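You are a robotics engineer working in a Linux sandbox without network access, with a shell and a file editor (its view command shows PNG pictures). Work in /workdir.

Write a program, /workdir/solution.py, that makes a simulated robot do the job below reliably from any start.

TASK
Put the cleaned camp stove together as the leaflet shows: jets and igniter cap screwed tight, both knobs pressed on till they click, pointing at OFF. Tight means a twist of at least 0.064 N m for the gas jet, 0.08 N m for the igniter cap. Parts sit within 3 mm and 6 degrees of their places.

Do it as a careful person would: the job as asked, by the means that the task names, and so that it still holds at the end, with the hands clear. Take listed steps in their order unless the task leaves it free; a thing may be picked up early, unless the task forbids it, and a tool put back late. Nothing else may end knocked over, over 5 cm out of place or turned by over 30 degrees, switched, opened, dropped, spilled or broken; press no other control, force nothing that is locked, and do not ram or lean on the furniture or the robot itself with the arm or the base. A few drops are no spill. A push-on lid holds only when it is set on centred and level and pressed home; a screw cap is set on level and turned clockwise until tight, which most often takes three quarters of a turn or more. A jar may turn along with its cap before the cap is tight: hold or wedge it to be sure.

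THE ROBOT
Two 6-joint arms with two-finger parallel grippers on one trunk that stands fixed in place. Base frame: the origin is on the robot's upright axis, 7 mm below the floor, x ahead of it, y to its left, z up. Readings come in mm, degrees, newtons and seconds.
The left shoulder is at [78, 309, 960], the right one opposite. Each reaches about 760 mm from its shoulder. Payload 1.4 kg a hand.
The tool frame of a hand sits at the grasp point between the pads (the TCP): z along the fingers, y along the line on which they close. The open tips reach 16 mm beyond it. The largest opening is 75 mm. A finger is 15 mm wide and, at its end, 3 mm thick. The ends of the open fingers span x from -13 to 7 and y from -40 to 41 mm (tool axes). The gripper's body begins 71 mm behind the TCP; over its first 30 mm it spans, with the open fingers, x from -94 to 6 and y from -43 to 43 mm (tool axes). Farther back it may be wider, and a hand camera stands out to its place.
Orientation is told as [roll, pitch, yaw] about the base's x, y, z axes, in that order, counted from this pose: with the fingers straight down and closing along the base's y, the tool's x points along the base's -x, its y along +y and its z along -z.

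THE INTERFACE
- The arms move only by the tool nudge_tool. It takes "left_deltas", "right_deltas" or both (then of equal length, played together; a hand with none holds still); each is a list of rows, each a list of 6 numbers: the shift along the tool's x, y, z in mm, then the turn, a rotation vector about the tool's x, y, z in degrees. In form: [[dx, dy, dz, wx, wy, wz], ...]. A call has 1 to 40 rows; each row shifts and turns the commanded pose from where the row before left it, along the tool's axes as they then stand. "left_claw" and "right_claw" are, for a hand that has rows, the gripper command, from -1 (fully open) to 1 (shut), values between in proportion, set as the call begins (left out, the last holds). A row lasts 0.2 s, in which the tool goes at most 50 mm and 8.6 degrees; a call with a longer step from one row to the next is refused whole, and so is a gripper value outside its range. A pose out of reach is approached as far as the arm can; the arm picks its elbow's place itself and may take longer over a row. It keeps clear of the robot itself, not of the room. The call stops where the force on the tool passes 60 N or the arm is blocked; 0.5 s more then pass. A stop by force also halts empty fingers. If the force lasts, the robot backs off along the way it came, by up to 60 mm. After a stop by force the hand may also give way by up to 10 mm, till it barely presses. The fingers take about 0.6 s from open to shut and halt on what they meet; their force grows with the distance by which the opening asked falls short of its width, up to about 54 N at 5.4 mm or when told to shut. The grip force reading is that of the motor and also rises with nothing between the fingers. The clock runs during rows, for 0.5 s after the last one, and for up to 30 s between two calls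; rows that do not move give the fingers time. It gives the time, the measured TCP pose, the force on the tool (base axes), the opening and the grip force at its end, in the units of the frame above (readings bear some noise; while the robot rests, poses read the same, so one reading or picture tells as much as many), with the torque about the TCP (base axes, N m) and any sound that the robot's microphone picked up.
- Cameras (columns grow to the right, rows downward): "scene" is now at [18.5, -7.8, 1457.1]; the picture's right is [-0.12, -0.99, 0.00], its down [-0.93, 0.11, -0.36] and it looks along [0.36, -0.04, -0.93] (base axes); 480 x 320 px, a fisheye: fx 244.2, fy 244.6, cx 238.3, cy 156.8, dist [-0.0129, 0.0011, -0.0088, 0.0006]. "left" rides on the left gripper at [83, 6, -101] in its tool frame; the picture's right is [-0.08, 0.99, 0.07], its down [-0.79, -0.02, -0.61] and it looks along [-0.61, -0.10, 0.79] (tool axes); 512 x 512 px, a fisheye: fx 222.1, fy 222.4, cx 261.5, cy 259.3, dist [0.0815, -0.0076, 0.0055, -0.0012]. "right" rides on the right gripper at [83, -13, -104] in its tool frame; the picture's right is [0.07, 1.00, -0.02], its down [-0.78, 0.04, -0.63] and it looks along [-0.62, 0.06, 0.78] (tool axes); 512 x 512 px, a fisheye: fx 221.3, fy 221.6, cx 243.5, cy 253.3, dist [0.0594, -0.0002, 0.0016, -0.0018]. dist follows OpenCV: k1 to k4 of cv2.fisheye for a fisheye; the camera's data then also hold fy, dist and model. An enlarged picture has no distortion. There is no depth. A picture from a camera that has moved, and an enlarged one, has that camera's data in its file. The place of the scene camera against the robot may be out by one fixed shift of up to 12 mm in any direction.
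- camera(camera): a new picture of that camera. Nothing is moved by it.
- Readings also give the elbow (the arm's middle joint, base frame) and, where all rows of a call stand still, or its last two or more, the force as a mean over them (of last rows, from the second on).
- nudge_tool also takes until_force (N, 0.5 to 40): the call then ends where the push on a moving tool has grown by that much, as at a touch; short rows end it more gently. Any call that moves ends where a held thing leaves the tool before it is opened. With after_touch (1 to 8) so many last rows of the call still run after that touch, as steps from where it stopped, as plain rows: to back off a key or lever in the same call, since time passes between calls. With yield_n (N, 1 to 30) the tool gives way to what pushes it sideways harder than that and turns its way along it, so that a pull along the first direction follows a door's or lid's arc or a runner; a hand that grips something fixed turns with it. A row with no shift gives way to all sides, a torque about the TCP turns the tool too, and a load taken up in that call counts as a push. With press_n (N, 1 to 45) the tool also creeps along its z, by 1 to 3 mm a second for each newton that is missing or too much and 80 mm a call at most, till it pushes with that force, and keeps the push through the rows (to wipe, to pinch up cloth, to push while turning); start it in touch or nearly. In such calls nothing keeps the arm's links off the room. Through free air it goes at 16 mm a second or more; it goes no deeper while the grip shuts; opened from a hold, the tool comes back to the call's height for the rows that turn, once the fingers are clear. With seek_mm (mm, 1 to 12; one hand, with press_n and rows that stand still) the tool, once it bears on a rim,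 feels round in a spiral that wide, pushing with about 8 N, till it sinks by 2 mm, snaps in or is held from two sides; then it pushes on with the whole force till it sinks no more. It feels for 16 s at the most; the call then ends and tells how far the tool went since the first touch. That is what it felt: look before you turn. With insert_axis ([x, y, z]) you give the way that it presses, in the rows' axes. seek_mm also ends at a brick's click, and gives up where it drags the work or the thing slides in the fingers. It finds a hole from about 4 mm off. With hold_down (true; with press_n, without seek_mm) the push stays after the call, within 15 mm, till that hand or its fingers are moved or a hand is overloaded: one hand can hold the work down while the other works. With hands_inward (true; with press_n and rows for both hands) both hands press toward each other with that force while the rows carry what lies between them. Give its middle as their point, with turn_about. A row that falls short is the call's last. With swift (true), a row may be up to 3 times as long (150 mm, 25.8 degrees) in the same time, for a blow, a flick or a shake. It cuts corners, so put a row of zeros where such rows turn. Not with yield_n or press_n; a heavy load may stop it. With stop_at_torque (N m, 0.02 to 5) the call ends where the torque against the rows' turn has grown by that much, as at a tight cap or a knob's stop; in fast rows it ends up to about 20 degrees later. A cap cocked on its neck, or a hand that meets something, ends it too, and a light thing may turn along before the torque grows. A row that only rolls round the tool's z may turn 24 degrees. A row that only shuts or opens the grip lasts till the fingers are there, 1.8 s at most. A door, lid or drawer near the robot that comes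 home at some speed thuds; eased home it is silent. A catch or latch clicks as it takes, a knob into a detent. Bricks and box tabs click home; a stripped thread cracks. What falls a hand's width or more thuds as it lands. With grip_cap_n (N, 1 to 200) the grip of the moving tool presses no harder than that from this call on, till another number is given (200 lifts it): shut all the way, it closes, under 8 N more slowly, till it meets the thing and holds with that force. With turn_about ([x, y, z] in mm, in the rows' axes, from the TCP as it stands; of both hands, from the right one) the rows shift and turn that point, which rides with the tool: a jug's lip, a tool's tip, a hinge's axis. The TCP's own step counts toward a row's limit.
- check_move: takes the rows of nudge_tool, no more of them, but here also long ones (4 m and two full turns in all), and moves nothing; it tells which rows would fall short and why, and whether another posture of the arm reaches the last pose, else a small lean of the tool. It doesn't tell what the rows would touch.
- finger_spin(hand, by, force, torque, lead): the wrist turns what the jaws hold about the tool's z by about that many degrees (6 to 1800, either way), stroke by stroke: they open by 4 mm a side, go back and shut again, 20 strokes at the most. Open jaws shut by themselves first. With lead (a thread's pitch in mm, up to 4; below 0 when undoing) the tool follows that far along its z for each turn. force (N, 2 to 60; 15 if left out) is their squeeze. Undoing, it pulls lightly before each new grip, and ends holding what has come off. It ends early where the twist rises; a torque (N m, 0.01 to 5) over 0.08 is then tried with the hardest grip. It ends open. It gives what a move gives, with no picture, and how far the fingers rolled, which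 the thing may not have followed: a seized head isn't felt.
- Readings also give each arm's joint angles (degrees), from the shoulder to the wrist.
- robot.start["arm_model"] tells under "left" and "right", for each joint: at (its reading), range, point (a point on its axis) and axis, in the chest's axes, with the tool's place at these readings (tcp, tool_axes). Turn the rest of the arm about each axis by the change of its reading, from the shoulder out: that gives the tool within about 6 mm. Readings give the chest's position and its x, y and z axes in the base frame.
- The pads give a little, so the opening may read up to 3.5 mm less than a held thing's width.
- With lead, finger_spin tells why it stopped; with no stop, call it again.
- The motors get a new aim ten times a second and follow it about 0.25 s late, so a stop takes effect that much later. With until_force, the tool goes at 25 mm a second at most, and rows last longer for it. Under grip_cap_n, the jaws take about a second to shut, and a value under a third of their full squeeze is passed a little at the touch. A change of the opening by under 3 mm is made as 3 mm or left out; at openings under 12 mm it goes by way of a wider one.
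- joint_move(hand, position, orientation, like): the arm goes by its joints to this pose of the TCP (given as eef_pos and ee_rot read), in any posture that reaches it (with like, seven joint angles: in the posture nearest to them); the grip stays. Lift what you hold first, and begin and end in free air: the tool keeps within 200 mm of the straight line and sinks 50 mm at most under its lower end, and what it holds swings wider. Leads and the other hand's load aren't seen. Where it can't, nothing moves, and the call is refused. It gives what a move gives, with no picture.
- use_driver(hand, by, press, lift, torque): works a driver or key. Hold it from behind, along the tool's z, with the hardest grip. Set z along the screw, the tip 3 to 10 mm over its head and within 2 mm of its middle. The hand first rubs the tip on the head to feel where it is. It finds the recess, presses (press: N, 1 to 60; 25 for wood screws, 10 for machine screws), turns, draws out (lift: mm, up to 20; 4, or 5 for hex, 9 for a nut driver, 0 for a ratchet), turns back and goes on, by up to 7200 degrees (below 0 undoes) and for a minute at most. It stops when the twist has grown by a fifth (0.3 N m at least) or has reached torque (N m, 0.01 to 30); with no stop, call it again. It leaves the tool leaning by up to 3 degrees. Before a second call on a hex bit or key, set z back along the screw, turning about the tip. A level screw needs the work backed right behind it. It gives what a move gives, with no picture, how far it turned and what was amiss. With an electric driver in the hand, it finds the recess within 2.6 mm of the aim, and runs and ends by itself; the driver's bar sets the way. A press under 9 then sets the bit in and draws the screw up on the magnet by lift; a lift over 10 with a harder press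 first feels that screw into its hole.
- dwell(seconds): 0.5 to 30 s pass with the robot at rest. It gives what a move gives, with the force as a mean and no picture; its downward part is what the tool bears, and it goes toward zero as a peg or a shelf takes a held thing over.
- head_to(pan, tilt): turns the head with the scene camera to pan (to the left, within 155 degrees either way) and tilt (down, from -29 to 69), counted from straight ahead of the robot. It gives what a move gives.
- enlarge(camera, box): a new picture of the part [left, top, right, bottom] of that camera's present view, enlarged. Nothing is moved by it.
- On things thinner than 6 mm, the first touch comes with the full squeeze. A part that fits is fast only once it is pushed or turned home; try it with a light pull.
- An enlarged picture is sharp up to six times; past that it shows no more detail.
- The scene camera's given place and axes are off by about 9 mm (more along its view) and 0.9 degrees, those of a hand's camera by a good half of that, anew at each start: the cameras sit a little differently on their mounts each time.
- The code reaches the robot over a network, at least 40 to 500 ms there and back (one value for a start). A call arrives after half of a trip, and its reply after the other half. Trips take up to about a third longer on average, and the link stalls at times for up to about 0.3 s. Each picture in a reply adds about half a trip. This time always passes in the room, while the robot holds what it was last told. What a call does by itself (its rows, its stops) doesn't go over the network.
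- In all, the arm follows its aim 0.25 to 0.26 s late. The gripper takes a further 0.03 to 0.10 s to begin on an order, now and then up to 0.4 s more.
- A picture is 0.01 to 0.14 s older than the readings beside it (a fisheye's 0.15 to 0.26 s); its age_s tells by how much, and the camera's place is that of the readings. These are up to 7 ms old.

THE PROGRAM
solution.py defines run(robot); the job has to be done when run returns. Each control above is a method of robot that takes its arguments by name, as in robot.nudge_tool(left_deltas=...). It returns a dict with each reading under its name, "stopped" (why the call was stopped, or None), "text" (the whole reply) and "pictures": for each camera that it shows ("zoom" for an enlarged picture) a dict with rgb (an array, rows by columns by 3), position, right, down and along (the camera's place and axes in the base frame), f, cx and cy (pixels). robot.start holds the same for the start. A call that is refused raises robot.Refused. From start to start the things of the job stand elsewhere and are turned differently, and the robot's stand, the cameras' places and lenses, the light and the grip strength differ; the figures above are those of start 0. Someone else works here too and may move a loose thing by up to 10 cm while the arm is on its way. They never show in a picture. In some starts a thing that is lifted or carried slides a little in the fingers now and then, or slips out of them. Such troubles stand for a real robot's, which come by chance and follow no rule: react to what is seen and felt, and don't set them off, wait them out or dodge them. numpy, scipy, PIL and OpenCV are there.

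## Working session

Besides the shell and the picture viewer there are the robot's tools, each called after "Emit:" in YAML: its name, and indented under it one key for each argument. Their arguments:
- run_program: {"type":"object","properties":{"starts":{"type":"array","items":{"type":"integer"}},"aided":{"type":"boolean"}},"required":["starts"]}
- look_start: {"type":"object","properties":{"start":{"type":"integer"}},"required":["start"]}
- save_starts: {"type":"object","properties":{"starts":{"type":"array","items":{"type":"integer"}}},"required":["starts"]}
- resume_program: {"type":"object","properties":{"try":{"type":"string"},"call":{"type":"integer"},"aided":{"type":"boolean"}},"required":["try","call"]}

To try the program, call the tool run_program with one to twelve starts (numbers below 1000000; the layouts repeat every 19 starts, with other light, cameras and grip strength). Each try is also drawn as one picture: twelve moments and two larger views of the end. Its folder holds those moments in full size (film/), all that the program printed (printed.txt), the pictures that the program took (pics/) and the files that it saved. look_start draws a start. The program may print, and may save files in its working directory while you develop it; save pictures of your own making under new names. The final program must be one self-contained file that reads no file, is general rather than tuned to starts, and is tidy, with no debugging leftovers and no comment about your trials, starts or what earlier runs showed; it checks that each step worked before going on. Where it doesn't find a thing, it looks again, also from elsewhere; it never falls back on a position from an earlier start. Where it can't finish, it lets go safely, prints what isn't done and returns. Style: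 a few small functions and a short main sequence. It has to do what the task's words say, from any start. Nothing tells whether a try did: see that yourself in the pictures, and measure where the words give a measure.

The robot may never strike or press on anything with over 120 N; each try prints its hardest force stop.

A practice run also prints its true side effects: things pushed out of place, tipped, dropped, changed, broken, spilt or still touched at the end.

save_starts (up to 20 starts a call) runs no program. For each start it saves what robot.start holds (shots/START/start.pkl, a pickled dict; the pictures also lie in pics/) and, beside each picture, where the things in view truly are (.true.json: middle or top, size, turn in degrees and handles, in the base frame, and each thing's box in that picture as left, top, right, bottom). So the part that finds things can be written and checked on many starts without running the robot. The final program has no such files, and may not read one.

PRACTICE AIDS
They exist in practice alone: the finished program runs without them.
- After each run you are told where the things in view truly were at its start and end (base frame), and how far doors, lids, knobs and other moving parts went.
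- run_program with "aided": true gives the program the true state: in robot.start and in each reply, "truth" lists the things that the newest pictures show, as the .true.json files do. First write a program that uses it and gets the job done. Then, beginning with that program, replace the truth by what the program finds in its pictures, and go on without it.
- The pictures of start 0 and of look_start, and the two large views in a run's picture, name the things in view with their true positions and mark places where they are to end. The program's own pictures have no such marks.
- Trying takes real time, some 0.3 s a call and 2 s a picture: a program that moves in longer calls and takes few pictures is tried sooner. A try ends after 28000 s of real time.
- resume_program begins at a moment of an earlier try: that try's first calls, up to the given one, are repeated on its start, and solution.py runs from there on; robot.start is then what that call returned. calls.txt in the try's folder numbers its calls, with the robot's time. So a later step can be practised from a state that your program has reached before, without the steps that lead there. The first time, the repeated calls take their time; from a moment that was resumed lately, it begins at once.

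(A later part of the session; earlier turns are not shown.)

Emit:
run_program:
  starts: [133,135,136,137,138,140,142,144,147,148,149,151]
  aided: false

```text
start 133: the program ran to its end; ended at 1439 s after 761 calls; force stops 0; side effects: none; picture: runs/043_start133/film.png
truly, at the start (base frame, mm): camp stove middle [572.0, -49.0, 795.0], turned 13.0 degrees; small burner head middle [567.0, 199.0, 772.0], turned -14.0 degrees; small flame ring middle [473.0, 224.0, 773.0], turned 39.0 degrees; small burner cap middle [457.0, 306.0, 770.0], turned 98.0 degrees; pan support middle [689.0, 214.0, 789.0], turned 104.0 degrees; large burner head middle [528.0, -342.0, 772.0], turned 40.0 degrees; large flame ring middle [444.0, -347.0, 773.0], turned -77.0 degrees; large burner cap middle [418.0, -458.0, 770.0], turned 165.0 degrees; pan support middle [657.0, -346.0, 789.0], turned -174.0 degrees; gas jet middle [535.0, 154.0, 770.0], turned -117.0 degrees; gas knob middle [458.0, 129.0, 775.0], turned -42.0 degrees; gas jet middle [513.0, -259.0, 770.0], turned 68.0 degrees; gas knob middle [419.0, -276.0, 775.0], turned 147.0 degrees; igniter cap middle [532.0, 295.0, 772.0], turned -23.0 degrees; beige parts tray middle [560.0, -370.0, 764.0], turned -92.0 degrees; beige parts tray middle [594.0, 232.0, 764.0], turned -85.0 degrees
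truly, at the end (base frame, mm): camp stove middle [532.0, -47.0, 795.0], turned 13.0 degrees; small burner head middle [450.0, -44.0, 817.0], turned 13.0 degrees; small flame ring middle [447.0, -49.0, 832.0], turned -32.0 degrees; small burner cap middle [446.0, -49.0, 845.0], turned 77.0 degrees; pan support middle [448.0, -49.0, 834.0], turned 13.0 degrees; large burner head middle [610.0, -7.0, 817.0], turned 13.0 degrees; large flame ring middle [608.0, -10.0, 832.0], turned -22.0 degrees; large burner cap middle [609.0, -10.0, 845.0], turned 161.0 degrees; pan support middle [607.0, -11.0, 834.0], turned -167.0 degrees; gas knob middle [472.0, -151.0, 820.0], turned 13.0 degrees; gas knob middle [631.0, -114.0, 820.0], turned 13.0 degrees; igniter cap middle [551.0, -133.0, 817.0], turned -35.0 degrees; beige parts tray middle [559.0, -370.0, 764.0], turned -92.0 degrees

start 135: the program ran to its end; ended at 1727 s after 1041 calls; force stops 0; side effects: none; picture: runs/043_start135/film.png
truly, at the start (base frame, mm): camp stove middle [641.0, -65.0, 781.0], turned -162.0 degrees; small burner head middle [584.0, 240.0, 759.0], turned 65.0 degrees; small flame ring middle [514.0, 200.0, 759.0], turned -112.0 degrees; small burner cap middle [504.0, 296.0, 756.0], turned -90.0 degrees; pan support middle [717.0, 229.0, 775.0], turned 98.0 degrees; large burner head middle [558.0, -351.0, 759.0], turned -29.0 degrees; large flame ring middle [479.0, -447.0, 759.0], turned 29.0 degrees; large burner cap middle [480.0, -373.0, 756.0], turned -5.0 degrees; pan support middle [696.0, -362.0, 775.0], turned -85.0 degrees; gas knob middle [518.0, 134.0, 762.0], turned -89.0 degrees; gas jet middle [542.0, -277.0, 756.0], turned -20.0 degrees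; gas knob middle [479.0, -265.0, 762.0], turned -165.0 degrees; igniter cap middle [552.0, 295.0, 758.0], turned -57.0 degrees; beige parts tray middle [609.0, -364.0, 750.0], turned -88.0 degrees
truly, at the end (base frame, mm): camp stove middle [571.0, -73.0, 781.0], turned -171.0 degrees; small burner head middle [652.0, -84.0, 804.0], turned -171.0 degrees; small flame ring middle [655.0, -80.0, 818.0], turned 155.0 degrees; small burner cap middle [655.0, -80.0, 831.0], turned -155.0 degrees; pan support middle [493.0, -103.0, 820.0], turned 9.0 degrees; large burner head middle [490.0, -108.0, 804.0], turned -172.0 degrees; large flame ring middle [493.0, -104.0, 818.0], turned 95.0 degrees; large burner cap middle [494.0, -105.0, 831.0], turned 34.0 degrees; pan support middle [654.0, -79.0, 820.0], turned -81.0 degrees; gas knob middle [639.0, 26.0, 807.0], turned -172.0 degrees; gas knob middle [477.0, 1.0, 807.0], turned -171.0 degrees; igniter cap middle [558.0, 14.0, 803.0], turned -83.0 degrees; beige parts tray middle [609.0, -364.0, 750.0], turned -88.0 degrees
Stopped because the stove is not back in its place. Not put on: nothing.

start 136: the program ran to its end; ended at 1045 s after 606 calls; force stops 0; side effects: none; picture: runs/043_start136/film.png
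truly, at the start (base frame, mm): camp stove middle [581.0, -14.0, 786.0], turned -93.0 degrees; small burner head middle [551.0, 266.0, 764.0], turned 75.0 degrees; small flame ring middle [456.0, 352.0, 764.0], turned 78.0 degrees; small burner cap middle [441.0, 285.0, 761.0], turned 79.0 degrees; pan support middle [677.0, 294.0, 780.0], turned -6.0 degrees; large burner head middle [509.0, -333.0, 764.0], turned -65.0 degrees; large flame ring middle [430.0, -295.0, 764.0], turned 116.0 degrees; large burner cap middle [418.0, -385.0, 761.0], turned 60.0 degrees; pan support middle [645.0, -322.0, 780.0], turned 72.0 degrees; gas knob middle [438.0, 215.0, 767.0], turned -107.0 degrees; gas knob middle [430.0, -232.0, 767.0], turned -122.0 degrees; igniter cap middle [547.0, 357.0, 763.0], turned 129.0 degrees; beige parts tray middle [560.0, -324.0, 755.0], turned -93.0 degrees; beige parts tray middle [590.0, 295.0, 755.0], turned -93.0 degrees
truly, at the end (base frame, mm): camp stove middle [581.0, -14.0, 786.0], turned -93.0 degrees; small burner head middle [607.0, 62.0, 809.0], turned -93.0 degrees; small flame ring middle [604.0, 66.0, 823.0], turned 66.0 degrees; small burner cap middle [605.0, 66.0, 836.0], turned 58.0 degrees; pan support middle [604.0, 68.0, 825.0], turned -3.0 degrees; large burner head middle [597.0, -100.0, 809.0], turned -94.0 degrees; large flame ring middle [594.0, -97.0, 823.0], turned 115.0 degrees; large burner cap middle [594.0, -97.0, 836.0], turned 91.0 degrees; pan support middle [594.0, -97.0, 825.0], turned 87.0 degrees; gas knob middle [498.0, 73.0, 812.0], turned -94.0 degrees; gas knob middle [489.0, -91.0, 812.0], turned -93.0 degrees; igniter cap middle [494.0, -9.0, 809.0], turned 126.0 degrees; beige parts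 tray middle [560.0, -324.0, 755.0], turned -93.0 degrees; beige parts tray middle [589.0, 295.0, 755.0], turned -93.0 degrees

start 137: the program ran to its end; ended at 1631 s after 816 calls; force stops 0; side effects: none; picture: runs/043_start137/film.png
truly, at the start (base frame, mm): camp stove middle [538.0, 92.0, 789.0], turned 1.0 degrees; small burner head middle [464.0, 335.0, 767.0], turned 14.0 degrees; small flame ring middle [369.0, 429.0, 767.0], turned -147.0 degrees; small burner cap middle [402.0, 323.0, 764.0], turned 111.0 degrees; pan support middle [610.0, 326.0, 783.0], turned -84.0 degrees; large burner head middle [503.0, -223.0, 767.0], turned 14.0 degrees; large flame ring middle [421.0, -315.0, 767.0], turned -117.0 degrees; large burner cap middle [386.0, -238.0, 764.0], turned 162.0 degrees; pan support middle [608.0, -243.0, 783.0], turned -9.0 degrees; gas jet middle [461.0, 257.0, 764.0], turned 114.0 degrees; gas knob middle [369.0, 282.0, 770.0], turned -91.0 degrees; gas jet middle [462.0, -152.0, 764.0], turned -42.0 degrees; gas knob middle [409.0, -184.0, 770.0], turned -26.0 degrees; igniter cap middle [485.0, 429.0, 766.0], turned 13.0 degrees; beige parts tray middle [530.0, -247.0, 758.0], turned -86.0 degrees; beige parts tray middle [512.0, 362.0, 758.0], turned -87.0 degrees
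truly, at the end (base frame, mm): camp stove middle [521.0, 92.0, 789.0], turned 3.0 degrees; small burner head middle [442.0, 111.0, 812.0], turned 2.0 degrees; small flame ring middle [437.0, 107.0, 826.0], turned -128.0 degrees; small burner cap middle [437.0, 106.0, 839.0], turned 101.0 degrees; pan support middle [602.0, 115.0, 828.0], turned -87.0 degrees; large burner head middle [605.0, 118.0, 812.0], turned 2.0 degrees; large flame ring middle [601.0, 115.0, 826.0], turned 22.0 degrees; large burner cap middle [601.0, 115.0, 839.0], turned -149.0 degrees; pan support middle [438.0, 107.0, 828.0], turned 3.0 degrees; gas knob middle [607.0, 9.0, 815.0], turned 2.0 degrees; gas knob middle [443.0, 1.0, 815.0], turned 2.0 degrees; igniter cap middle [525.0, 5.0, 811.0], turned -17.0 degrees; beige parts tray middle [512.0, 362.0, 758.0], turned -87.0 degrees; beige parts tray middle [529.0, -247.0, 758.0], turned -86.0 degrees

start 138: the program ran to its end; ended at 1075 s after 593 calls; force stops 0; side effects: none; picture: runs/043_start138/film.png
truly, at the start (base frame, mm): camp stove middle [510.0, -77.0, 785.0], turned -92.0 degrees; small burner head middle [502.0, 211.0, 763.0], turned 7.0 degrees; small flame ring middle [414.0, 236.0, 763.0], turned 69.0 degrees; small burner cap middle [400.0, 297.0, 760.0], turned -167.0 degrees; pan support middle [603.0, 199.0, 779.0], turned 175.0 degrees; large burner head middle [499.0, -381.0, 763.0], turned 109.0 degrees; large flame ring middle [414.0, -453.0, 763.0], turned 57.0 degrees; large burner cap middle [397.0, -355.0, 760.0], turned 35.0 degrees; pan support middle [627.0, -368.0, 779.0], turned 97.0 degrees; gas jet middle [485.0, 157.0, 760.0], turned 105.0 degrees; gas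 knob middle [399.0, 147.0, 766.0], turned 52.0 degrees; gas knob middle [391.0, -287.0, 766.0], turned -101.0 degrees; igniter cap middle [504.0, 289.0, 762.0], turned 19.0 degrees; beige parts tray middle [528.0, -385.0, 754.0], turned -92.0 degrees; beige parts tray middle [535.0, 232.0, 754.0], turned -92.0 degrees
truly, at the end (base frame, mm): camp stove middle [509.0, -76.0, 785.0], turned -92.0 degrees; small burner head middle [534.0, 1.0, 808.0], turned -92.0 degrees; small flame ring middle [530.0, 6.0, 822.0], turned 77.0 degrees; small burner cap middle [531.0, 6.0, 835.0], turned 163.0 degrees; pan support middle [531.0, 5.0, 824.0], turned 178.0 degrees; large burner head middle [528.0, -162.0, 808.0], turned -92.0 degrees; large flame ring middle [524.0, -158.0, 822.0], turned 88.0 degrees; large burner cap middle [524.0, -158.0, 835.0], turned 45.0 degrees; pan support middle [524.0, -159.0, 824.0], turned 88.0 degrees; gas knob middle [425.0, 9.0, 811.0], turned -93.0 degrees; gas knob middle [419.0, -155.0, 811.0], turned -92.0 degrees; igniter cap middle [422.0, -73.0, 808.0], turned 18.0 degrees; beige parts tray middle [528.0, -385.0, 754.0], turned -92.0 degrees; beige parts tray middle [535.0, 232.0, 754.0], turned -92.0 degrees

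start 140: the program ran to its end; ended at 1023 s after 616 calls; force stops 0; side effects: none; picture: runs/043_start140/film.png
truly, at the start (base frame, mm): camp stove middle [546.0, 122.0, 781.0], turned -85.0 degrees; small burner head middle [474.0, 434.0, 758.0], turned 64.0 degrees; small flame ring middle [421.0, 392.0, 759.0], turned -120.0 degrees; small burner cap middle [387.0, 481.0, 756.0], turned -43.0 degrees; pan support middle [599.0, 393.0, 775.0], turned -101.0 degrees; large burner head middle [548.0, -207.0, 758.0], turned 163.0 degrees; large flame ring middle [471.0, -180.0, 759.0], turned -89.0 degrees; large burner cap middle [446.0, -275.0, 756.0], turned 82.0 degrees; pan support middle [660.0, -170.0, 775.0], turned 101.0 degrees; gas knob middle [392.0, 330.0, 761.0], turned -119.0 degrees; gas jet middle [521.0, -93.0, 756.0], turned 19.0 degrees; gas knob middle [435.0, -114.0, 761.0], turned -9.0 degrees; igniter cap middle [465.0, 516.0, 758.0], turned 82.0 degrees; beige parts tray middle [523.0, 428.0, 750.0], turned -85.0 degrees; beige parts tray middle [581.0, -190.0, 750.0], turned -88.0 degrees
truly, at the end (base frame, mm): camp stove middle [545.0, 122.0, 781.0], turned -85.0 degrees; small burner head middle [560.0, 201.0, 803.0], turned -85.0 degrees; small flame ring middle [556.0, 206.0, 818.0], turned -150.0 degrees; small burner cap middle [556.0, 205.0, 831.0], turned -83.0 degrees; pan support middle [557.0, 206.0, 820.0], turned -85.0 degrees; large burner head middle [574.0, 39.0, 803.0], turned -85.0 degrees; large flame ring middle [571.0, 42.0, 818.0], turned -96.0 degrees; large burner cap middle [572.0, 42.0, 831.0], turned 145.0 degrees; pan support middle [570.0, 42.0, 820.0], turned 95.0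 degrees; gas knob middle [451.0, 196.0, 807.0], turned -86.0 degrees; gas knob middle [465.0, 33.0, 807.0], turned -85.0 degrees; igniter cap middle [458.0, 115.0, 803.0], turned 12.0 degrees; beige parts tray middle [523.0, 428.0, 750.0], turned -85.0 degrees

start 142: the program ran to its end; ended at 1408 s after 679 calls; force stops 0; side effects: none; picture: runs/043_start142/film.png
truly, at the start (base frame, mm): camp stove middle [537.0, 55.0, 789.0], turned 179.0 degrees; small burner head middle [493.0, 328.0, 766.0], turned 19.0 degrees; small flame ring middle [431.0, 342.0, 767.0], turned 164.0 degrees; small burner cap middle [403.0, 422.0, 763.0], turned -68.0 degrees; pan support middle [628.0, 325.0, 783.0], turned 89.0 degrees; large burner head middle [467.0, -224.0, 766.0], turned 89.0 degrees; large flame ring middle [392.0, -266.0, 767.0], turned -159.0 degrees; large burner cap middle [396.0, -186.0, 763.0], turned 6.0 degrees; pan support middle [613.0, -244.0, 783.0], turned 58.0 degrees; gas jet middle [514.0, 271.0, 764.0], turned 7.0 degrees; gas knob middle [399.0, 276.0, 769.0], turned -123.0 degrees; gas jet middle [480.0, -153.0, 764.0], turned 116.0 degrees; gas knob middle [409.0, -119.0, 769.0], turned 106.0 degrees; igniter cap middle [513.0, 423.0, 766.0], turned -70.0 degrees; beige parts tray middle [540.0, 362.0, 758.0], turned -91.0 degrees; beige parts tray middle [529.0, -239.0, 758.0], turned -101.0 degrees
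truly, at the end (base frame, mm): camp stove middle [520.0, 53.0, 789.0], turned 179.0 degrees; small burner head middle [599.0, 30.0, 811.0], turned 179.0 degrees; small flame ring middle [603.0, 33.0, 826.0], turned -176.0 degrees; small burner cap middle [604.0, 34.0, 838.0], turned -88.0 degrees; pan support middle [603.0, 34.0, 828.0], turned 90.0 degrees; large burner head middle [436.0, 33.0, 811.0], turned 180.0 degrees; large flame ring middle [439.0, 36.0, 826.0], turned -118.0 degrees; large burner cap middle [438.0, 37.0, 838.0], turned 49.0 degrees; pan support middle [439.0, 36.0, 828.0], turned 90.0 degrees; gas knob middle [603.0, 140.0, 814.0], turned 178.0 degrees; gas knob middle [439.0, 142.0, 814.0], turned 179.0 degrees; igniter cap middle [521.0, 141.0, 811.0], turned -142.0 degrees; beige parts tray middle [540.0, 362.0, 758.0], turned -91.0 degrees; beige parts tray middle [528.0, -238.0, 758.0], turned -101.0 degrees

start 144: the program ran to its end; ended at 1071 s after 590 calls; force stops 0; side effects: none; picture: runs/043_start144/film.png
truly, at the start (base frame, mm): camp stove middle [513.0, 18.0, 781.0], turned -85.0 degrees; small burner head middle [515.0, 296.0, 759.0], turned 147.0 degrees; small flame ring middle [429.0, 293.0, 759.0], turned -103.0 degrees; small burner cap middle [409.0, 410.0, 756.0], turned 125.0 degrees; pan support middle [638.0, 349.0, 775.0], turned 90.0 degrees; large burner head middle [535.0, -303.0, 759.0], turned -47.0 degrees; large flame ring middle [426.0, -277.0, 759.0], turned 55.0 degrees; large burner cap middle [471.0, -355.0, 756.0], turned 176.0 degrees; pan support middle [658.0, -258.0, 775.0], turned 105.0 degrees; gas knob middle [450.0, 228.0, 762.0], turned -17.0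 degrees; gas jet middle [496.0, -216.0, 756.0], turned 102.0 degrees; gas knob middle [440.0, -196.0, 762.0], turned -177.0 degrees; igniter cap middle [484.0, 408.0, 758.0], turned 4.0 degrees; beige parts tray middle [551.0, 334.0, 750.0], turned -84.0 degrees; beige parts tray middle [568.0, -286.0, 750.0], turned -84.0 degrees
truly, at the end (base frame, mm): camp stove middle [513.0, 18.0, 781.0], turned -85.0 degrees; small burner head middle [529.0, 98.0, 804.0], turned -85.0 degrees; small flame ring middle [524.0, 101.0, 818.0], turned -134.0 degrees; small burner cap middle [525.0, 101.0, 831.0], turned 34.0 degrees; pan support middle [525.0, 102.0, 820.0], turned 95.0 degrees; large burner head middle [542.0, -65.0, 804.0], turned -85.0 degrees; large flame ring middle [539.0, -63.0, 818.0], turned 56.0 degrees; large burner cap middle [540.0, -63.0, 831.0], turned -155.0 degrees; pan support middle [538.0, -62.0, 820.0], turned 95.0 degrees; gas knob middle [419.0, 92.0, 807.0], turned -86.0 degrees; gas knob middle [433.0, -72.0, 807.0], turned -85.0 degrees; igniter cap middle [426.0, 10.0, 803.0], turned 12.0 degrees; beige parts tray middle [551.0, 334.0, 750.0], turned -84.0 degrees; beige parts tray middle [568.0, -286.0, 750.0], turned -84.0 degrees

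start 147: the program ran to its end; ended at 1193 s after 597 calls; force stops 0; side effects: none; picture: runs/043_start147/film.png
truly, at the start (base frame, mm): camp stove middle [518.0, -88.0, 791.0], turned -89.0 degrees; small burner head middle [497.0, 210.0, 768.0], turned 66.0 degrees; small flame ring middle [403.0, 300.0, 769.0], turned -156.0 degrees; small burner cap middle [431.0, 211.0, 766.0], turned -134.0 degrees; pan support middle [626.0, 220.0, 785.0], turned 167.0 degrees; large burner head middle [505.0, -412.0, 768.0], turned -163.0 degrees; large flame ring middle [440.0, -382.0, 769.0], turned -81.0 degrees; large burner cap middle [421.0, -455.0, 766.0], turned 143.0 degrees; pan support middle [633.0, -360.0, 785.0], turned -13.0 degrees; gas jet middle [503.0, 127.0, 766.0], turned -62.0 degrees; gas knob middle [407.0, 147.0, 771.0], turned -31.0 degrees; gas jet middle [515.0, -307.0, 766.0], turned -128.0 degrees; gas knob middle [408.0, -325.0, 771.0], turned -37.0 degrees; igniter cap middle [498.0, 272.0, 768.0], turned -54.0 degrees; beige parts tray middle [545.0, -398.0, 760.0], turned -90.0 degrees; beige parts tray middle [546.0, 222.0, 760.0], turned -90.0 degrees
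truly, at the end (base frame, mm): camp stove middle [518.0, -88.0, 791.0], turned -89.0 degrees; small burner head middle [539.0, -9.0, 813.0], turned -90.0 degrees; small flame ring middle [535.0, -6.0, 828.0], turned 163.0 degrees; small burner cap middle [536.0, -7.0, 841.0], turned -143.0 degrees; pan support middle [536.0, -5.0, 830.0], turned -179.0 degrees; large burner head middle [541.0, -173.0, 813.0], turned -88.0 degrees; large flame ring middle [537.0, -170.0, 828.0], turned -69.0 degrees; large burner cap middle [538.0, -170.0, 841.0], turned 179.0 degrees; pan support middle [538.0, -170.0, 830.0], turned 1.0 degrees; gas knob middle [429.0, -7.0, 816.0], turned -90.0 degrees; gas knob middle [432.0, -171.0, 816.0], turned -89.0 degrees; igniter cap middle [430.0, -89.0, 813.0], turned -63.0 degrees; beige parts tray middle [545.0, -398.0, 760.0], turned -90.0 degrees; beige parts tray middle [546.0, 222.0, 760.0], turned -90.0 degrees

start 148: the program ran to its end; ended at 1682 s after 894 calls; force stops 0; side effects: none; picture: runs/043_start148/film.png
truly, at the start (base frame, mm): camp stove middle [613.0, -76.0, 781.0], turned -177.0 degrees; small burner head middle [548.0, 233.0, 758.0], turned 50.0 degrees; small flame ring middle [462.0, 311.0, 759.0], turned 96.0 degrees; small burner cap middle [488.0, 199.0, 756.0], turned 91.0 degrees; pan support middle [688.0, 232.0, 775.0], turned -161.0 degrees; large burner head middle [526.0, -345.0, 758.0], turned -129.0 degrees; large flame ring middle [431.0, -343.0, 759.0], turned -172.0 degrees; large burner cap middle [460.0, -415.0, 756.0], turned -52.0 degrees; pan support middle [650.0, -343.0, 775.0], turned -108.0 degrees; gas knob middle [492.0, 130.0, 761.0],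 turned 49.0 degrees; gas jet middle [512.0, -288.0, 756.0], turned 105.0 degrees; gas knob middle [432.0, -275.0, 761.0], turned -113.0 degrees; igniter cap middle [581.0, 289.0, 758.0], turned -100.0 degrees
truly, at the end (base frame, mm): camp stove middle [619.0, -77.0, 781.0], turned -180.0 degrees; small burner head middle [697.0, -99.0, 803.0], turned -180.0 degrees; small flame ring middle [701.0, -95.0, 818.0], turned 59.0 degrees; small burner cap middle [701.0, -94.0, 831.0], turned 71.0 degrees; pan support middle [536.0, -95.0, 820.0], turned -180.0 degrees; large burner head middle [533.0, -99.0, 803.0], turned 180.0 degrees; large flame ring middle [537.0, -96.0, 818.0], turned -129.0 degrees; large burner cap middle [537.0, -96.0, 831.0], turned -11.0 degrees; pan support middle [700.0, -95.0, 820.0], turned -90.0 degrees; gas knob middle [700.0, 11.0, 807.0], turned -180.0 degrees; gas knob middle [536.0, 10.0, 807.0], turned -179.0 degrees; igniter cap middle [618.0, 11.0, 803.0], turned -136.0 degrees; beige parts tray middle [574.0, -358.0, 750.0], turned -93.0 degrees

start 149: the program ran to its end; ended at 1611 s after 809 calls; force stops 0; side effects: none; picture: runs/043_start149/film.png
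truly, at the start (base frame, mm): camp stove middle [552.0, 35.0, 795.0], turned -86.0 degrees; small burner head middle [497.0, 351.0, 773.0], turned -16.0 degrees; small flame ring middle [397.0, 403.0, 773.0], turned -179.0 degrees; small burner cap middle [430.0, 327.0, 770.0], turned -163.0 degrees; pan support middle [629.0, 310.0, 789.0], turned -101.0 degrees; large burner head middle [528.0, -290.0, 773.0], turned 101.0 degrees; large flame ring middle [465.0, -371.0, 773.0], turned -96.0 degrees; large burner cap middle [453.0, -286.0, 770.0], turned -163.0 degrees; pan support middle [643.0, -234.0, 789.0], turned 20.0 degrees; gas knob middle [423.0, 265.0, 776.0], turned 96.0 degrees; gas knob middle [465.0, -204.0, 776.0], turned -142.0 degrees; igniter cap middle [477.0, 426.0, 772.0], turned -4.0 degrees; beige parts tray middle [540.0, 345.0, 764.0], turned -86.0 degrees; beige parts tray middle [584.0, -273.0, 764.0], turned -86.0 degrees
truly, at the end (base frame, mm): camp stove middle [544.0, 35.0, 795.0], turned -89.0 degrees; small burner head middle [565.0, 113.0, 818.0], turned -88.0 degrees; small flame ring middle [560.0, 117.0, 832.0], turned 147.0 degrees; small burner cap middle [560.0, 116.0, 845.0], turned -175.0 degrees; pan support middle [560.0, 118.0, 834.0], turned -89.0 degrees; large burner head middle [568.0, -49.0, 818.0], turned -88.0 degrees; large flame ring middle [564.0, -46.0, 832.0], turned -37.0 degrees; large burner cap middle [565.0, -46.0, 845.0], turned -145.0 degrees; pan support middle [566.0, -46.0, 834.0], turned 1.0 degrees; gas knob middle [455.0, 115.0, 821.0], turned -88.0 degrees; gas knob middle [459.0, -49.0, 821.0], turned -88.0 degrees; igniter cap middle [457.0, 33.0, 817.0], turned 5.0 degrees; beige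 parts tray middle [540.0, 345.0, 764.0], turned -86.0 degrees; beige parts tray middle [584.0, -273.0, 764.0], turned -86.0 degrees

start 151: the program ran to its end; ended at 1272 s after 674 calls; force stops 0; side effects: none; picture: runs/043_start151/film.png
truly, at the start (base frame, mm): camp stove middle [555.0, -57.0, 784.0], turned -88.0 degrees; small burner head middle [491.0, 249.0, 762.0], turned 93.0 degrees; small flame ring middle [436.0, 317.0, 762.0], turned 84.0 degrees; small burner cap middle [442.0, 214.0, 759.0], turned -132.0 degrees; pan support middle [639.0, 222.0, 778.0], turned -73.0 degrees; large burner head middle [518.0, -372.0, 762.0], turned -7.0 degrees; large flame ring middle [431.0, -350.0, 762.0], turned 52.0 degrees; large burner cap middle [465.0, -436.0, 759.0], turned -171.0 degrees; pan support middle [662.0, -363.0, 778.0], turned 76.0 degrees; gas jet middle [517.0, 157.0, 759.0], turned 10.0 degrees; gas knob middle [409.0, 170.0, 765.0], turned 111.0 degrees; gas knob middle [445.0, -271.0, 765.0], turned -53.0 degrees; igniter cap middle [495.0, 348.0, 761.0], turned 24.0 degrees; beige parts tray middle [553.0, 252.0, 753.0], turned -88.0 degrees; beige parts tray middle [574.0, -367.0, 753.0], turned -88.0 degrees
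truly, at the end (base frame, mm): camp stove middle [553.0, -60.0, 784.0], turned -89.0 degrees; small burner head middle [574.0, 18.0, 807.0], turned -89.0 degrees; small flame ring middle [571.0, 22.0, 821.0], turned 51.0 degrees; small burner cap middle [571.0, 21.0, 834.0], turned 167.0 degrees; pan support middle [569.0, 22.0, 823.0], turned -89.0 degrees; large burner head middle [576.0, -144.0, 807.0], turned -88.0 degrees; large flame ring middle [573.0, -141.0, 821.0], turned 52.0 degrees; large burner cap middle [573.0, -141.0, 834.0], turned -151.0 degrees; pan support middle [573.0, -142.0, 823.0], turned 91.0 degrees; gas knob middle [464.0, 20.0, 810.0], turned -89.0 degrees; gas knob middle [467.0, -144.0, 810.0], turned -89.0 degrees; igniter cap middle [466.0, -62.0, 806.0], turned -54.0 degrees; beige parts tray middle [574.0, -367.0, 753.0], turned -88.0 degrees; beige parts tray middle [553.0, 252.0, 753.0], turned -88.0 degrees
```

View /workdir/runs/043_start135/film.png

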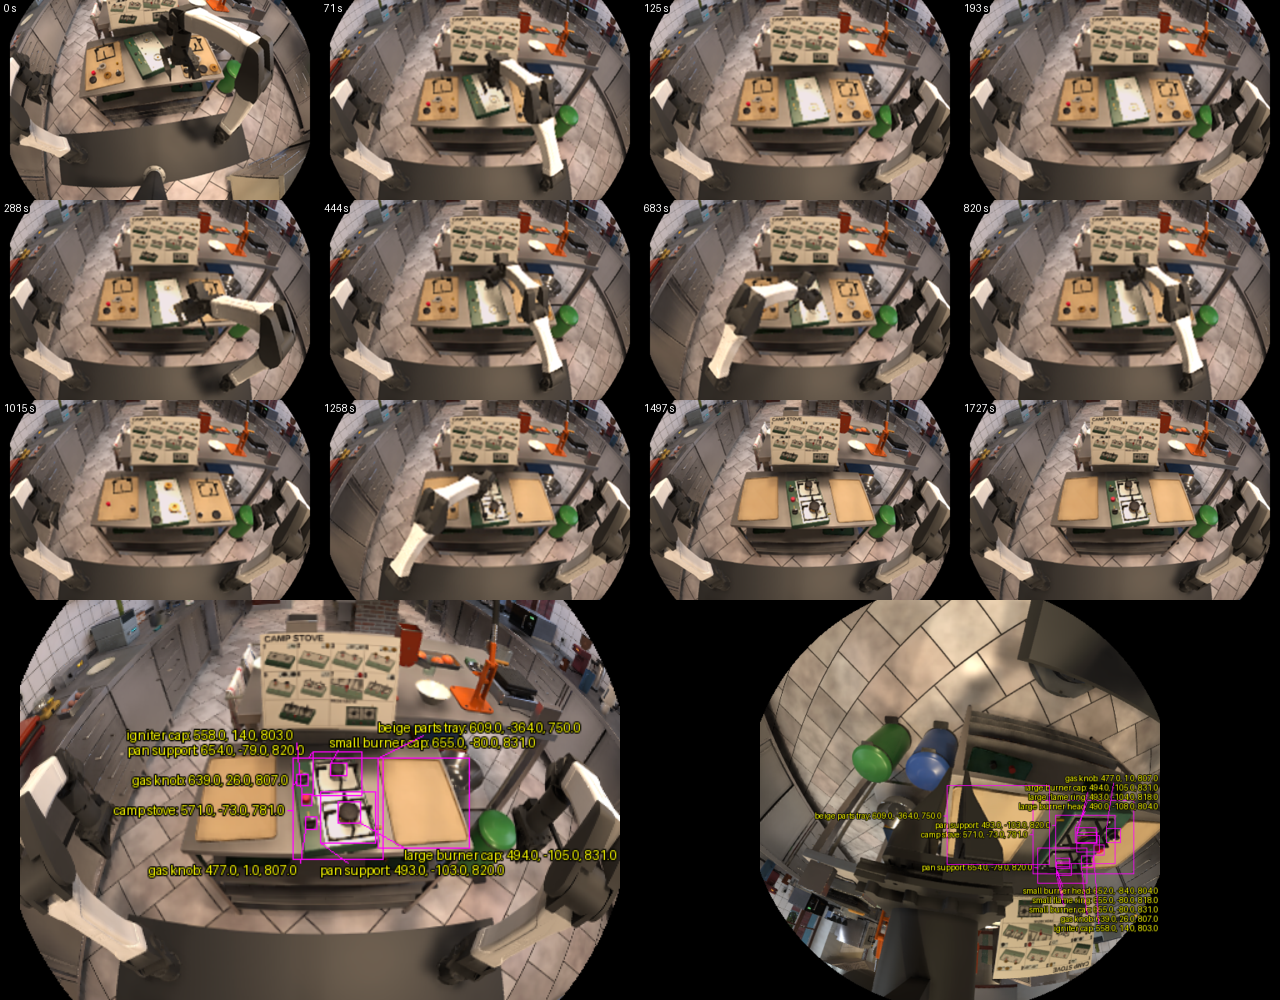

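```bash
cd /workdir; ls runs/043_start135 | head; ls runs/043_start135/pics | wc -l; tail -150 runs/043_start135/calls.txt | cut -c1-170
```

```text
calls.txt
film
film.png
pics
printed.txt
solution.py
788
892 1483.3 s nudge_tool
893 1485.0 s nudge_tool
894 1486.6 s nudge_tool
895 1488.6 s nudge_tool
896 1490.1 s nudge_tool
897 1490.2 s camera
898 1490.5 s enlarge
899 1495.5 s nudge_tool
900 1496.6 s head_to
901 1496.8 s camera
902 1497.0 s enlarge
903 1498.0 s enlarge
904 1500.2 s enlarge
905 1500.8 s enlarge
906 1501.5 s enlarge
907 1502.1 s enlarge
908 1502.3 s enlarge
909 1503.4 s nudge_tool
910 1508.1 s nudge_tool
911 1509.3 s nudge_tool
912 1510.9 s nudge_tool
913 1514.8 s nudge_tool
914 1516.2 s nudge_tool
915 1517.8 s nudge_tool
916 1519.5 s nudge_tool
917 1521.1 s nudge_tool
918 1522.8 s nudge_tool
919 1524.5 s nudge_tool
920 1526.1 s nudge_tool
921 1527.8 s nudge_tool
922 1529.4 s nudge_tool
923 1531.1 s nudge_tool
924 1532.7 s nudge_tool
925 1534.4 s nudge_tool
926 1536.0 s nudge_tool
927 1537.7 s nudge_tool
928 1539.3 s nudge_tool
929 1541.2 s nudge_tool
930 1543.0 s nudge_tool
931 1544.3 s nudge_tool
932 1545.5 s nudge_tool
933 1549.6 s nudge_tool
934 1552.9 s nudge_tool
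935 1554.0 s head_to
936 1554.1 s camera
937 1554.3 s enlarge
938 1555.4 s enlarge
939 1557.5 s enlarge
940 1558.2 s enlarge
941 1558.8 s enlarge
942 1559.5 s enlarge
943 1559.7 s enlarge
944 1560.8 s nudge_tool
945 1565.5 s nudge_tool
946 1566.8 s nudge_tool
947 1567.8 s nudge_tool
948 1571.7 s nudge_tool
949 1573.0 s nudge_tool
950 1574.7 s nudge_tool
951 1576.3 s nudge_tool
952 1578.0 s nudge_tool
953 1579.6 s nudge_tool
954 1581.3 s nudge_tool
955 1582.9 s nudge_tool
956 1584.6 s nudge_tool
957 1586.3 s nudge_tool
958 1587.9 s nudge_tool
959 1589.7 s nudge_tool
960 1591.3 s nudge_tool
961 1593.0 s nudge_tool
962 1594.6 s nudge_tool
963 1596.3 s nudge_tool
964 1598.0 s nudge_tool
965 1599.6 s nudge_tool
966 1601.5 s nudge_tool
967 1603.4 s nudge_tool
968 1604.6 s nudge_tool
969 1606.1 s nudge_tool
970 1610.1 s nudge_tool
971 1613.4 s nudge_tool
972 1614.5 s head_to
973 1614.7 s camera
974 1614.9 s enlarge
975 1615.9 s enlarge
976 1618.0 s enlarge
977 1618.6 s enlarge
978 1619.2 s enlarge
979 1619.9 s enlarge
980 1620.1 s enlarge
981 1621.3 s nudge_tool
982 1625.9 s nudge_tool
983 1627.2 s nudge_tool
984 1628.2 s nudge_tool
985 1632.1 s nudge_tool
986 1633.4 s nudge_tool
987 1635.1 s nudge_tool
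988 1636.7 s nudge_tool
989 1638.4 s nudge_tool
990 1640.0 s nudge_tool
991 1641.7 s nudge_tool
992 1643.3 s nudge_tool
993 1645.0 s nudge_tool
994 1646.6 s nudge_tool
995 1648.3 s nudge_tool
996 1649.9 s nudge_tool
997 1651.6 s nudge_tool
998 1653.3 s nudge_tool
999 1655.0 s nudge_tool
1000 1656.6 s nudge_tool
1001 1658.5 s nudge_tool
1002 1660.3 s nudge_tool
1003 1661.6 s nudge_tool
1004 1662.8 s nudge_tool
1005 1666.9 s nudge_tool
1006 1670.2 s nudge_tool
1007 1671.3 s head_to
1008 1671.5 s camera
1009 1671.7 s enlarge
1010 1672.7 s enlarge
1011 1674.7 s enlarge
1012 1675.3 s enlarge
1013 1676.0 s enlarge
1014 1676.6 s enlarge
1015 1676.8 s enlarge
1016 1677.9 s nudge_tool
1017 1682.6 s nudge_tool
1018 1683.9 s nudge_tool
1019 1685.0 s nudge_tool
1020 1688.8 s nudge_tool
1021 1690.1 s nudge_tool
1022 1691.7 s nudge_tool
1023 1693.4 s nudge_tool
1024 1695.1 s nudge_tool
1025 1696.8 s nudge_tool
1026 1698.4 s nudge_tool
1027 1700.0 s nudge_tool
1028 1701.7 s nudge_tool
1029 1703.3 s nudge_tool
1030 1705.0 s nudge_tool
1031 1706.7 s nudge_tool
1032 1708.3 s nudge_tool
1033 1709.9 s nudge_tool
1034 1711.6 s nudge_tool
1035 1713.2 s nudge_tool
1036 1715.1 s nudge_tool
1037 1716.9 s nudge_tool
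1038 1718.2 s nudge_tool
1039 1719.7 s nudge_tool
1040 1723.8 s nudge_tool
1041 1727.1 s nudge_tool
```

```bash
cd /workdir && ls runs/043_start135/pics | grep png | tail -36 | tr '\n' ' '; cat dev/mont.py; grep -h "PUSH\|shove" runs/042_start116/log.txt | tail -22 | cut -c1-260
```

```text
885_zoom.png 888_zoom.png 891_left.png 892_zoom.png 894_left.png 895_zoom.png 898_left.png 899_zoom.png 915_left.png 916_zoom.png 920_zoom.png 923_zoom.png 925_zoom.png 927_zoom.png 930_zoom.png 933_right.png 934_zoom.png 936_right.png 937_zoom.png 940_right.png 941_zoom.png 956_right.png 957_zoom.png 960_scene.png 961_zoom.png 962_zoom.png 963_zoom.png 964_zoom.png 965_zoom.png 966_zoom.png 967_zoom.png 995_scene.png 996_zoom.png 997_zoom.png 998_zoom.png 999_zoom.png import sys, cv2, numpy as np
def mont(ims, cols, size=None):
    h=max(i.shape[0] for i in ims); w=max(i.shape[1] for i in ims)
    if size: h=w=size
    rows=(len(ims)+cols-1)//cols
    out=np.zeros((rows*h,cols*w,3),np.uint8)
    for k,i in enumerate(ims):
        if i.ndim==2: i=np.dstack([i]*3)
        if size:
            s=size/max(i.shape[:2]); i=cv2.resize(i,None,fx=s,fy=s,interpolation=cv2.INTER_AREA if s<1 else cv2.INTER_CUBIC)[:size,:size]
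        out[k//cols*h:k//cols*h+i.shape[0],k%cols*w:k%cols*w+i.shape[1]]=i
    return out
if __name__=='__main__':
    out,cols,size=sys.argv[1],int(sys.argv[2]),int(sys.argv[3])
    cv2.imwrite(out,mont([cv2.imread(f) for f in sys.argv[4:]],cols,size or None))
[822 t1436] PUSH left [376.61 -15.01 770.8   -0.   -40.   -26.75] [78.42  8.94  0.  ]
[825 t1448] PUSH right [ 408.   -166.39  771.31   -0.    -32.41   12.52] [78.42  8.94  0.  ]
[830 t1458] shove 4 [ 0.89  1.75  0.23  0.45 -1.78  0.17] F [-11.    3.1   9.3] M [-0.13 -0.57  0.15] lag [-1.68  1.87 -2.04 -2.71  2.15 -0.37] open 9.0 ff 0.0 F [-11.5  -2.8   9.8] M [ 0.01 -0.34 -0.04] lag [-1.04  1.73 -1.32 -5.83  0.22 -0.81] open 10.4 ff 0
[832 t1461] shove 6.2 [ 1.18  2.14  0.53  0.95 -2.2   0.66] F [-11.8   2.9   5.1] M [ 0.05 -0.24  0.06] lag [-1.72  1.71 -1.98 -4.19  4.11 -0.51] open 8.7 ff 0.1 F [-10.5  -0.7   7.8] M [-0.1  -0.1  -0.06] lag [-1.01  1.55 -1.72 -7.73  0.79 -0.67] open 10.4 ff
[834 t1464] shove 8.3 [ 1.38  2.14  0.63  1.14 -2.36  1.08] F [-11.2   1.7   5.7] M [-0.02 -0.27  0.01] lag [-2.01  1.39 -2.2  -5.02  4.86 -0.68] open 8.7 ff 0.0 F [-11.1  -1.7   6.5] M [-0.07 -0.08 -0.02] lag [-1.04  1.09 -2.   -9.31  1.19 -0.58] open 10.4 ff
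[836 t1468] shove 10.6 [ 1.88  2.34  0.73  1.85 -2.59  1.73] F [-12.7   1.7   4.7] M [ 0.04 -0.25  0.03] lag [-2.22  0.94 -2.38 -5.88  5.67 -0.79] open 8.7 ff 0.1 F [-10.5  -1.2   6.8] M [-0.08 -0.17 -0.07] lag [ -1.02   0.49  -2.32 -10.7    1.58  -0.43] open 
[838 t1471] shove 12.7 [ 2.47  2.65  0.84  2.35 -2.75  2.02] F [-14.3   0.8   5.9] M [-0.03 -0.51  0.12] lag [-2.5   0.73 -2.7  -6.55  6.36 -0.85] open 8.7 ff 0.1 F [-11.2  -1.    4.4] M [ 0.01 -0.24 -0.04] lag [ -1.08   0.22  -2.66 -12.11   1.82  -0.53] open 
[840 t1474] shove 14.9 [ 2.87  2.75  1.04  2.66 -3.01  2.09] F [-14.   -0.2   4.4] M [-0.07 -0.41  0.06] lag [-2.78  0.5  -2.92 -7.4   7.11 -1.01] open 8.7 ff 0.0 F [-15.2  -1.4   7.1] M [-0.05 -0.28 -0.12] lag [ -1.13   0.19  -3.18 -13.27   2.11  -0.52] open 
[842 t1478] shove 17.1 [ 3.37  2.75  1.54 19.57  0.82  8.65] F [-15.4   1.4   5.1] M [ 0.08 -0.31  0.05] lag [-3.03  0.22 -3.07 -8.35  7.88 -1.15] open 8.4 ff 0.1 F [-11.4  -2.5   1.5] M [ 0.01  0.07 -0.03] lag [ -0.9   -0.06  -2.75 -11.79   1.81  -0.68] open 
[857 t1493] PUSH left [391.06 -10.79 770.8   -0.   -40.   -25.76] [64.27  5.71 -0.  ]
[860 t1505] PUSH right [ 421.23 -162.32  771.17    0.    -35.     12.43] [64.27  5.71 -0.  ]
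[865 t1515] shove 4 [ 1.69  1.87  0.23  0.74 -1.91  0.16] F [-12.4   3.7   8.4] M [-0.05 -0.45  0.16] lag [-1.76  1.83 -2.08 -2.76  1.93 -0.51] open 9.0 ff 0.1 F [-13.7  -2.8  10.7] M [ 0.01 -0.35 -0.07] lag [-0.95  2.02 -1.9  -5.39  0.67 -0.54] open 10.4 ff 0
[867 t1518] shove 6.1 [ 1.99  2.06  0.43  0.88 -2.    0.41] F [-13.5   2.4   7.5] M [-0.02 -0.38  0.1 ] lag [-1.8   1.83 -2.03 -4.31  3.4  -0.57] open 9.0 ff 0.1 F [-12.8  -1.   12.6] M [-0.08 -0.22 -0.02] lag [-1.04  1.95 -1.92 -7.48  1.02 -0.58] open 10.4 ff
[869 t1521] shove 8.3 [ 2.29  2.26  0.44  1.6  -2.55  0.8 ] F [-12.3   1.6   7.3] M [ 0.02 -0.33  0.08] lag [-1.98  1.4  -2.32 -5.09  4.34 -0.56] open 8.7 ff 0.1 F [-13.   -1.5  10.4] M [-0.03 -0.26 -0.09] lag [-1.07  1.29 -2.14 -8.98  1.23 -0.5 ] open 10.4 ff
[871 t1525] shove 10.5 [ 2.69  2.36  0.64  1.7  -2.72  1.39] F [-12.    0.9   5.3] M [ 0.01 -0.35  0.09] lag [-2.28  1.14 -2.63 -5.83  4.98 -0.64] open 8.7 ff 0.0 F [-12.8  -0.7   8.5] M [-0.06 -0.17 -0.06] lag [ -1.15   0.99  -2.55 -10.39   1.54  -0.52] open 
[873 t1528] shove 12.7 [ 3.18  2.75  1.24  2.41 -3.05  1.95] F [-13.3   0.9   6.4] M [ 0.04 -0.29  0.06] lag [-2.48  0.81 -2.85 -6.8   5.76 -0.72] open 8.7 ff 0.1 F [-14.   -0.5   7.4] M [-0.06 -0.23 -0.12] lag [ -1.15   0.45  -2.88 -11.7    1.88  -0.47] open 
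[875 t1531] shove 14.8 [ 3.48  2.75  1.44  2.73 -3.22  2.11] F [-13.5   1.2   4.5] M [ 0.05 -0.34  0.04] lag [-2.77  0.6  -3.1  -7.69  6.45 -0.89] open 8.7 ff 0.0 F [-14.5  -0.5   6.8] M [-0.1  -0.16 -0.01] lag [ -1.23   0.42  -3.39 -12.83   2.16  -0.48] open 
[877 t1534] shove 17.0 [ 3.87  2.96  1.54 24.62 -0.16  8.64] F [-15.    1.3   3.5] M [-0.03 -0.36  0.05] lag [-2.98  0.26 -3.34 -8.54  7.25 -1.07] open 8.7 ff 0.0 F [-10.6  -1.9   0.4] M [-0.01  0.06  0.  ] lag [-0.66 -0.5  -2.76 -9.92  1.77 -0.52] open 10.4 f
[879 t1538] shove 17.6 [23.49  8.02  6.71 24.54 -0.75  7.52] F [-17.9   4.2   9. ] M [-0.09 -0.41  0.14] lag [-2.57  1.99 -3.13 -8.35  4.89 -1.23] open 8.7 ff 0.0 F [-19.6  -5.1  13.5] M [ 0.16 -0.32 -0.07] lag [ -1.25   1.68  -3.25 -12.54   0.85  -1.02] open 
[881 t1541] shove 18.4 [24.4   8.78  6.92 25.01 -1.6   7.49] F [-21.4   5.7  11.5] M [-0.08 -0.5   0.15] lag [ -3.04   2.71  -3.73 -10.36   6.07  -1.21] open 8.7 ff 0.1 F [-23.6  -3.8  17.4] M [ 0.01 -0.43 -0.22] lag [ -1.53   2.42  -3.7  -15.4    1.02  -1.08]
[883 t1544] shove 20.5 [24.6   8.98  6.92 25.37 -2.06  7.93] F [-22.    5.   12.5] M [-0.02 -0.45  0.13] lag [ -3.4    2.49  -3.88 -11.99   7.15  -1.31] open 8.7 ff 0.1 F [-26.8  -4.8  15.7] M [-0.05 -0.32 -0.09] lag [ -1.54   2.06  -3.57 -18.12   2.02  -0.88]
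[885 t1548] shove 22.7 [25.1   9.18  7.22 56.99  2.55 13.3 ] F [-22.1   4.5  10.5] M [ 0.04 -0.36  0.14] lag [ -3.62   2.07  -4.08 -12.97   7.88  -1.41] open 8.4 ff 0.1 F [-10.   -1.3   1.4] M [0.03 0.21 0.02] lag [ -0.84  -0.54  -2.8  -11.98   1.48  -0.36] op
```

```bash
cd /workdir && for f in runs/*/log.txt; do if grep -q PUSH $f; then echo -n "$(basename $(dirname $f)): "; awk '/PUSH right/{n++; printf " | "} n&&/shove/{last=$4; if($0~/shove/){printf "%s ", $4}}' $f | cut -c1-200; echo; fi; done
```

```text
029_start10: 
033_start10:  | 4 6.2 8.4 10.5 12.7 14.8 17.0 19.2 21.4 23.6 25.7 

033_start2:  | 4 5.9 8.1 10.2 12.3 14.4 13.5 13.0 12.4 14.6 13.7 

034_start10:  | 4 6.1 8.3 10.4 12.6 14.8 17.0 19.2 21.4 23.6 25.8 28.0 30.2 32.4  | 4 5.9 8.0 10.2 12.4 14.6 16.8 19.0 21.2 23.4 25.6 27.7 30.0 32.1 

036_start23: 
036_start38:  | 4 5.3 6.0 6.0 6.3 

037_start34:  | 4 5.5 7.7 9.9 12.1 14.3 16.5 18.7 19.2 19.9 20.5 20.8 

038_start40:  | 4 6.1 8.3 10.5 12.7 13.7 14.4 14.7 15.2 15.4 15.0 

038_start53:  | 4 6.2 8.4 10.6 12.8 15.0 17.1 19.3 21.5 21.2 23.4 23.7 23.8 26.0 

039_start15:  | 4 5.2 5.8 6.1 5.6 

039_start21:  | 4 6.2 8.3 10.5 12.7 14.9 17.1 19.3  | 4 6.2 8.3 10.5 12.7 14.9 17.1 19.3 19.8 20.4 21.0 21.7 22.9 

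039_start29:  | 4 6.2 8.3 8.9 10.4 11.1 11.9 12.8 13.5 14.1 

039_start48:  | 4 6.1 8.3 10.5 12.7 14.9 16.5 18.2 18.2 19.4 19.7 20.2 20.7 

039_start72:  | 4 6.0 8.2 10.3 12.1 12.9 13.2 14.3 14.4 14.5 

040_start15:  | 4 4.1 4.3 4.3 4.9 5.2 

040_start59:  | 4 3.9 3.6 3.3 3.3 3.4 

040_start86:  | 4 3.7 3.1 2.7 2.6 2.8 

040_start91:  | 4 4.5 4.6 4.5 4.4 4.5 

042_start116:  | 4 6.2 8.3 10.6 12.7 14.9 17.1  | 4 6.1 8.3 10.5 12.7 14.8 17.0 17.6 18.4 20.5 22.7 

042_start124:  | 4 6.2 8.3 9.9 11.4 11.8 12.5 13.3 13.9 14.7 

042_start129:  | 4 4.0 4.0 4.0 4.0 4.8 
```

```bash
cd /workdir && ls runs/043_start135/pics | grep "scene.png" | sort -n | tr '\n' ' '; cd runs/043_start135/pics; f=""; for s in $(ls | grep scene.png | sort -n | cut -d_ -f1 | tail -4); do f="$f $((10#$s+2))_zoom.png"; done; echo $f; python3 /workdir/dev/mont.py /tmp/m.png 2 560 $f
```

```text
000_scene.png 007_scene.png 081_scene.png 162_scene.png 508_scene.png 960_scene.png 995_scene.png 1032_scene.png 1067_scene.png 962_zoom.png 997_zoom.png 1034_zoom.png 1069_zoom.png
```

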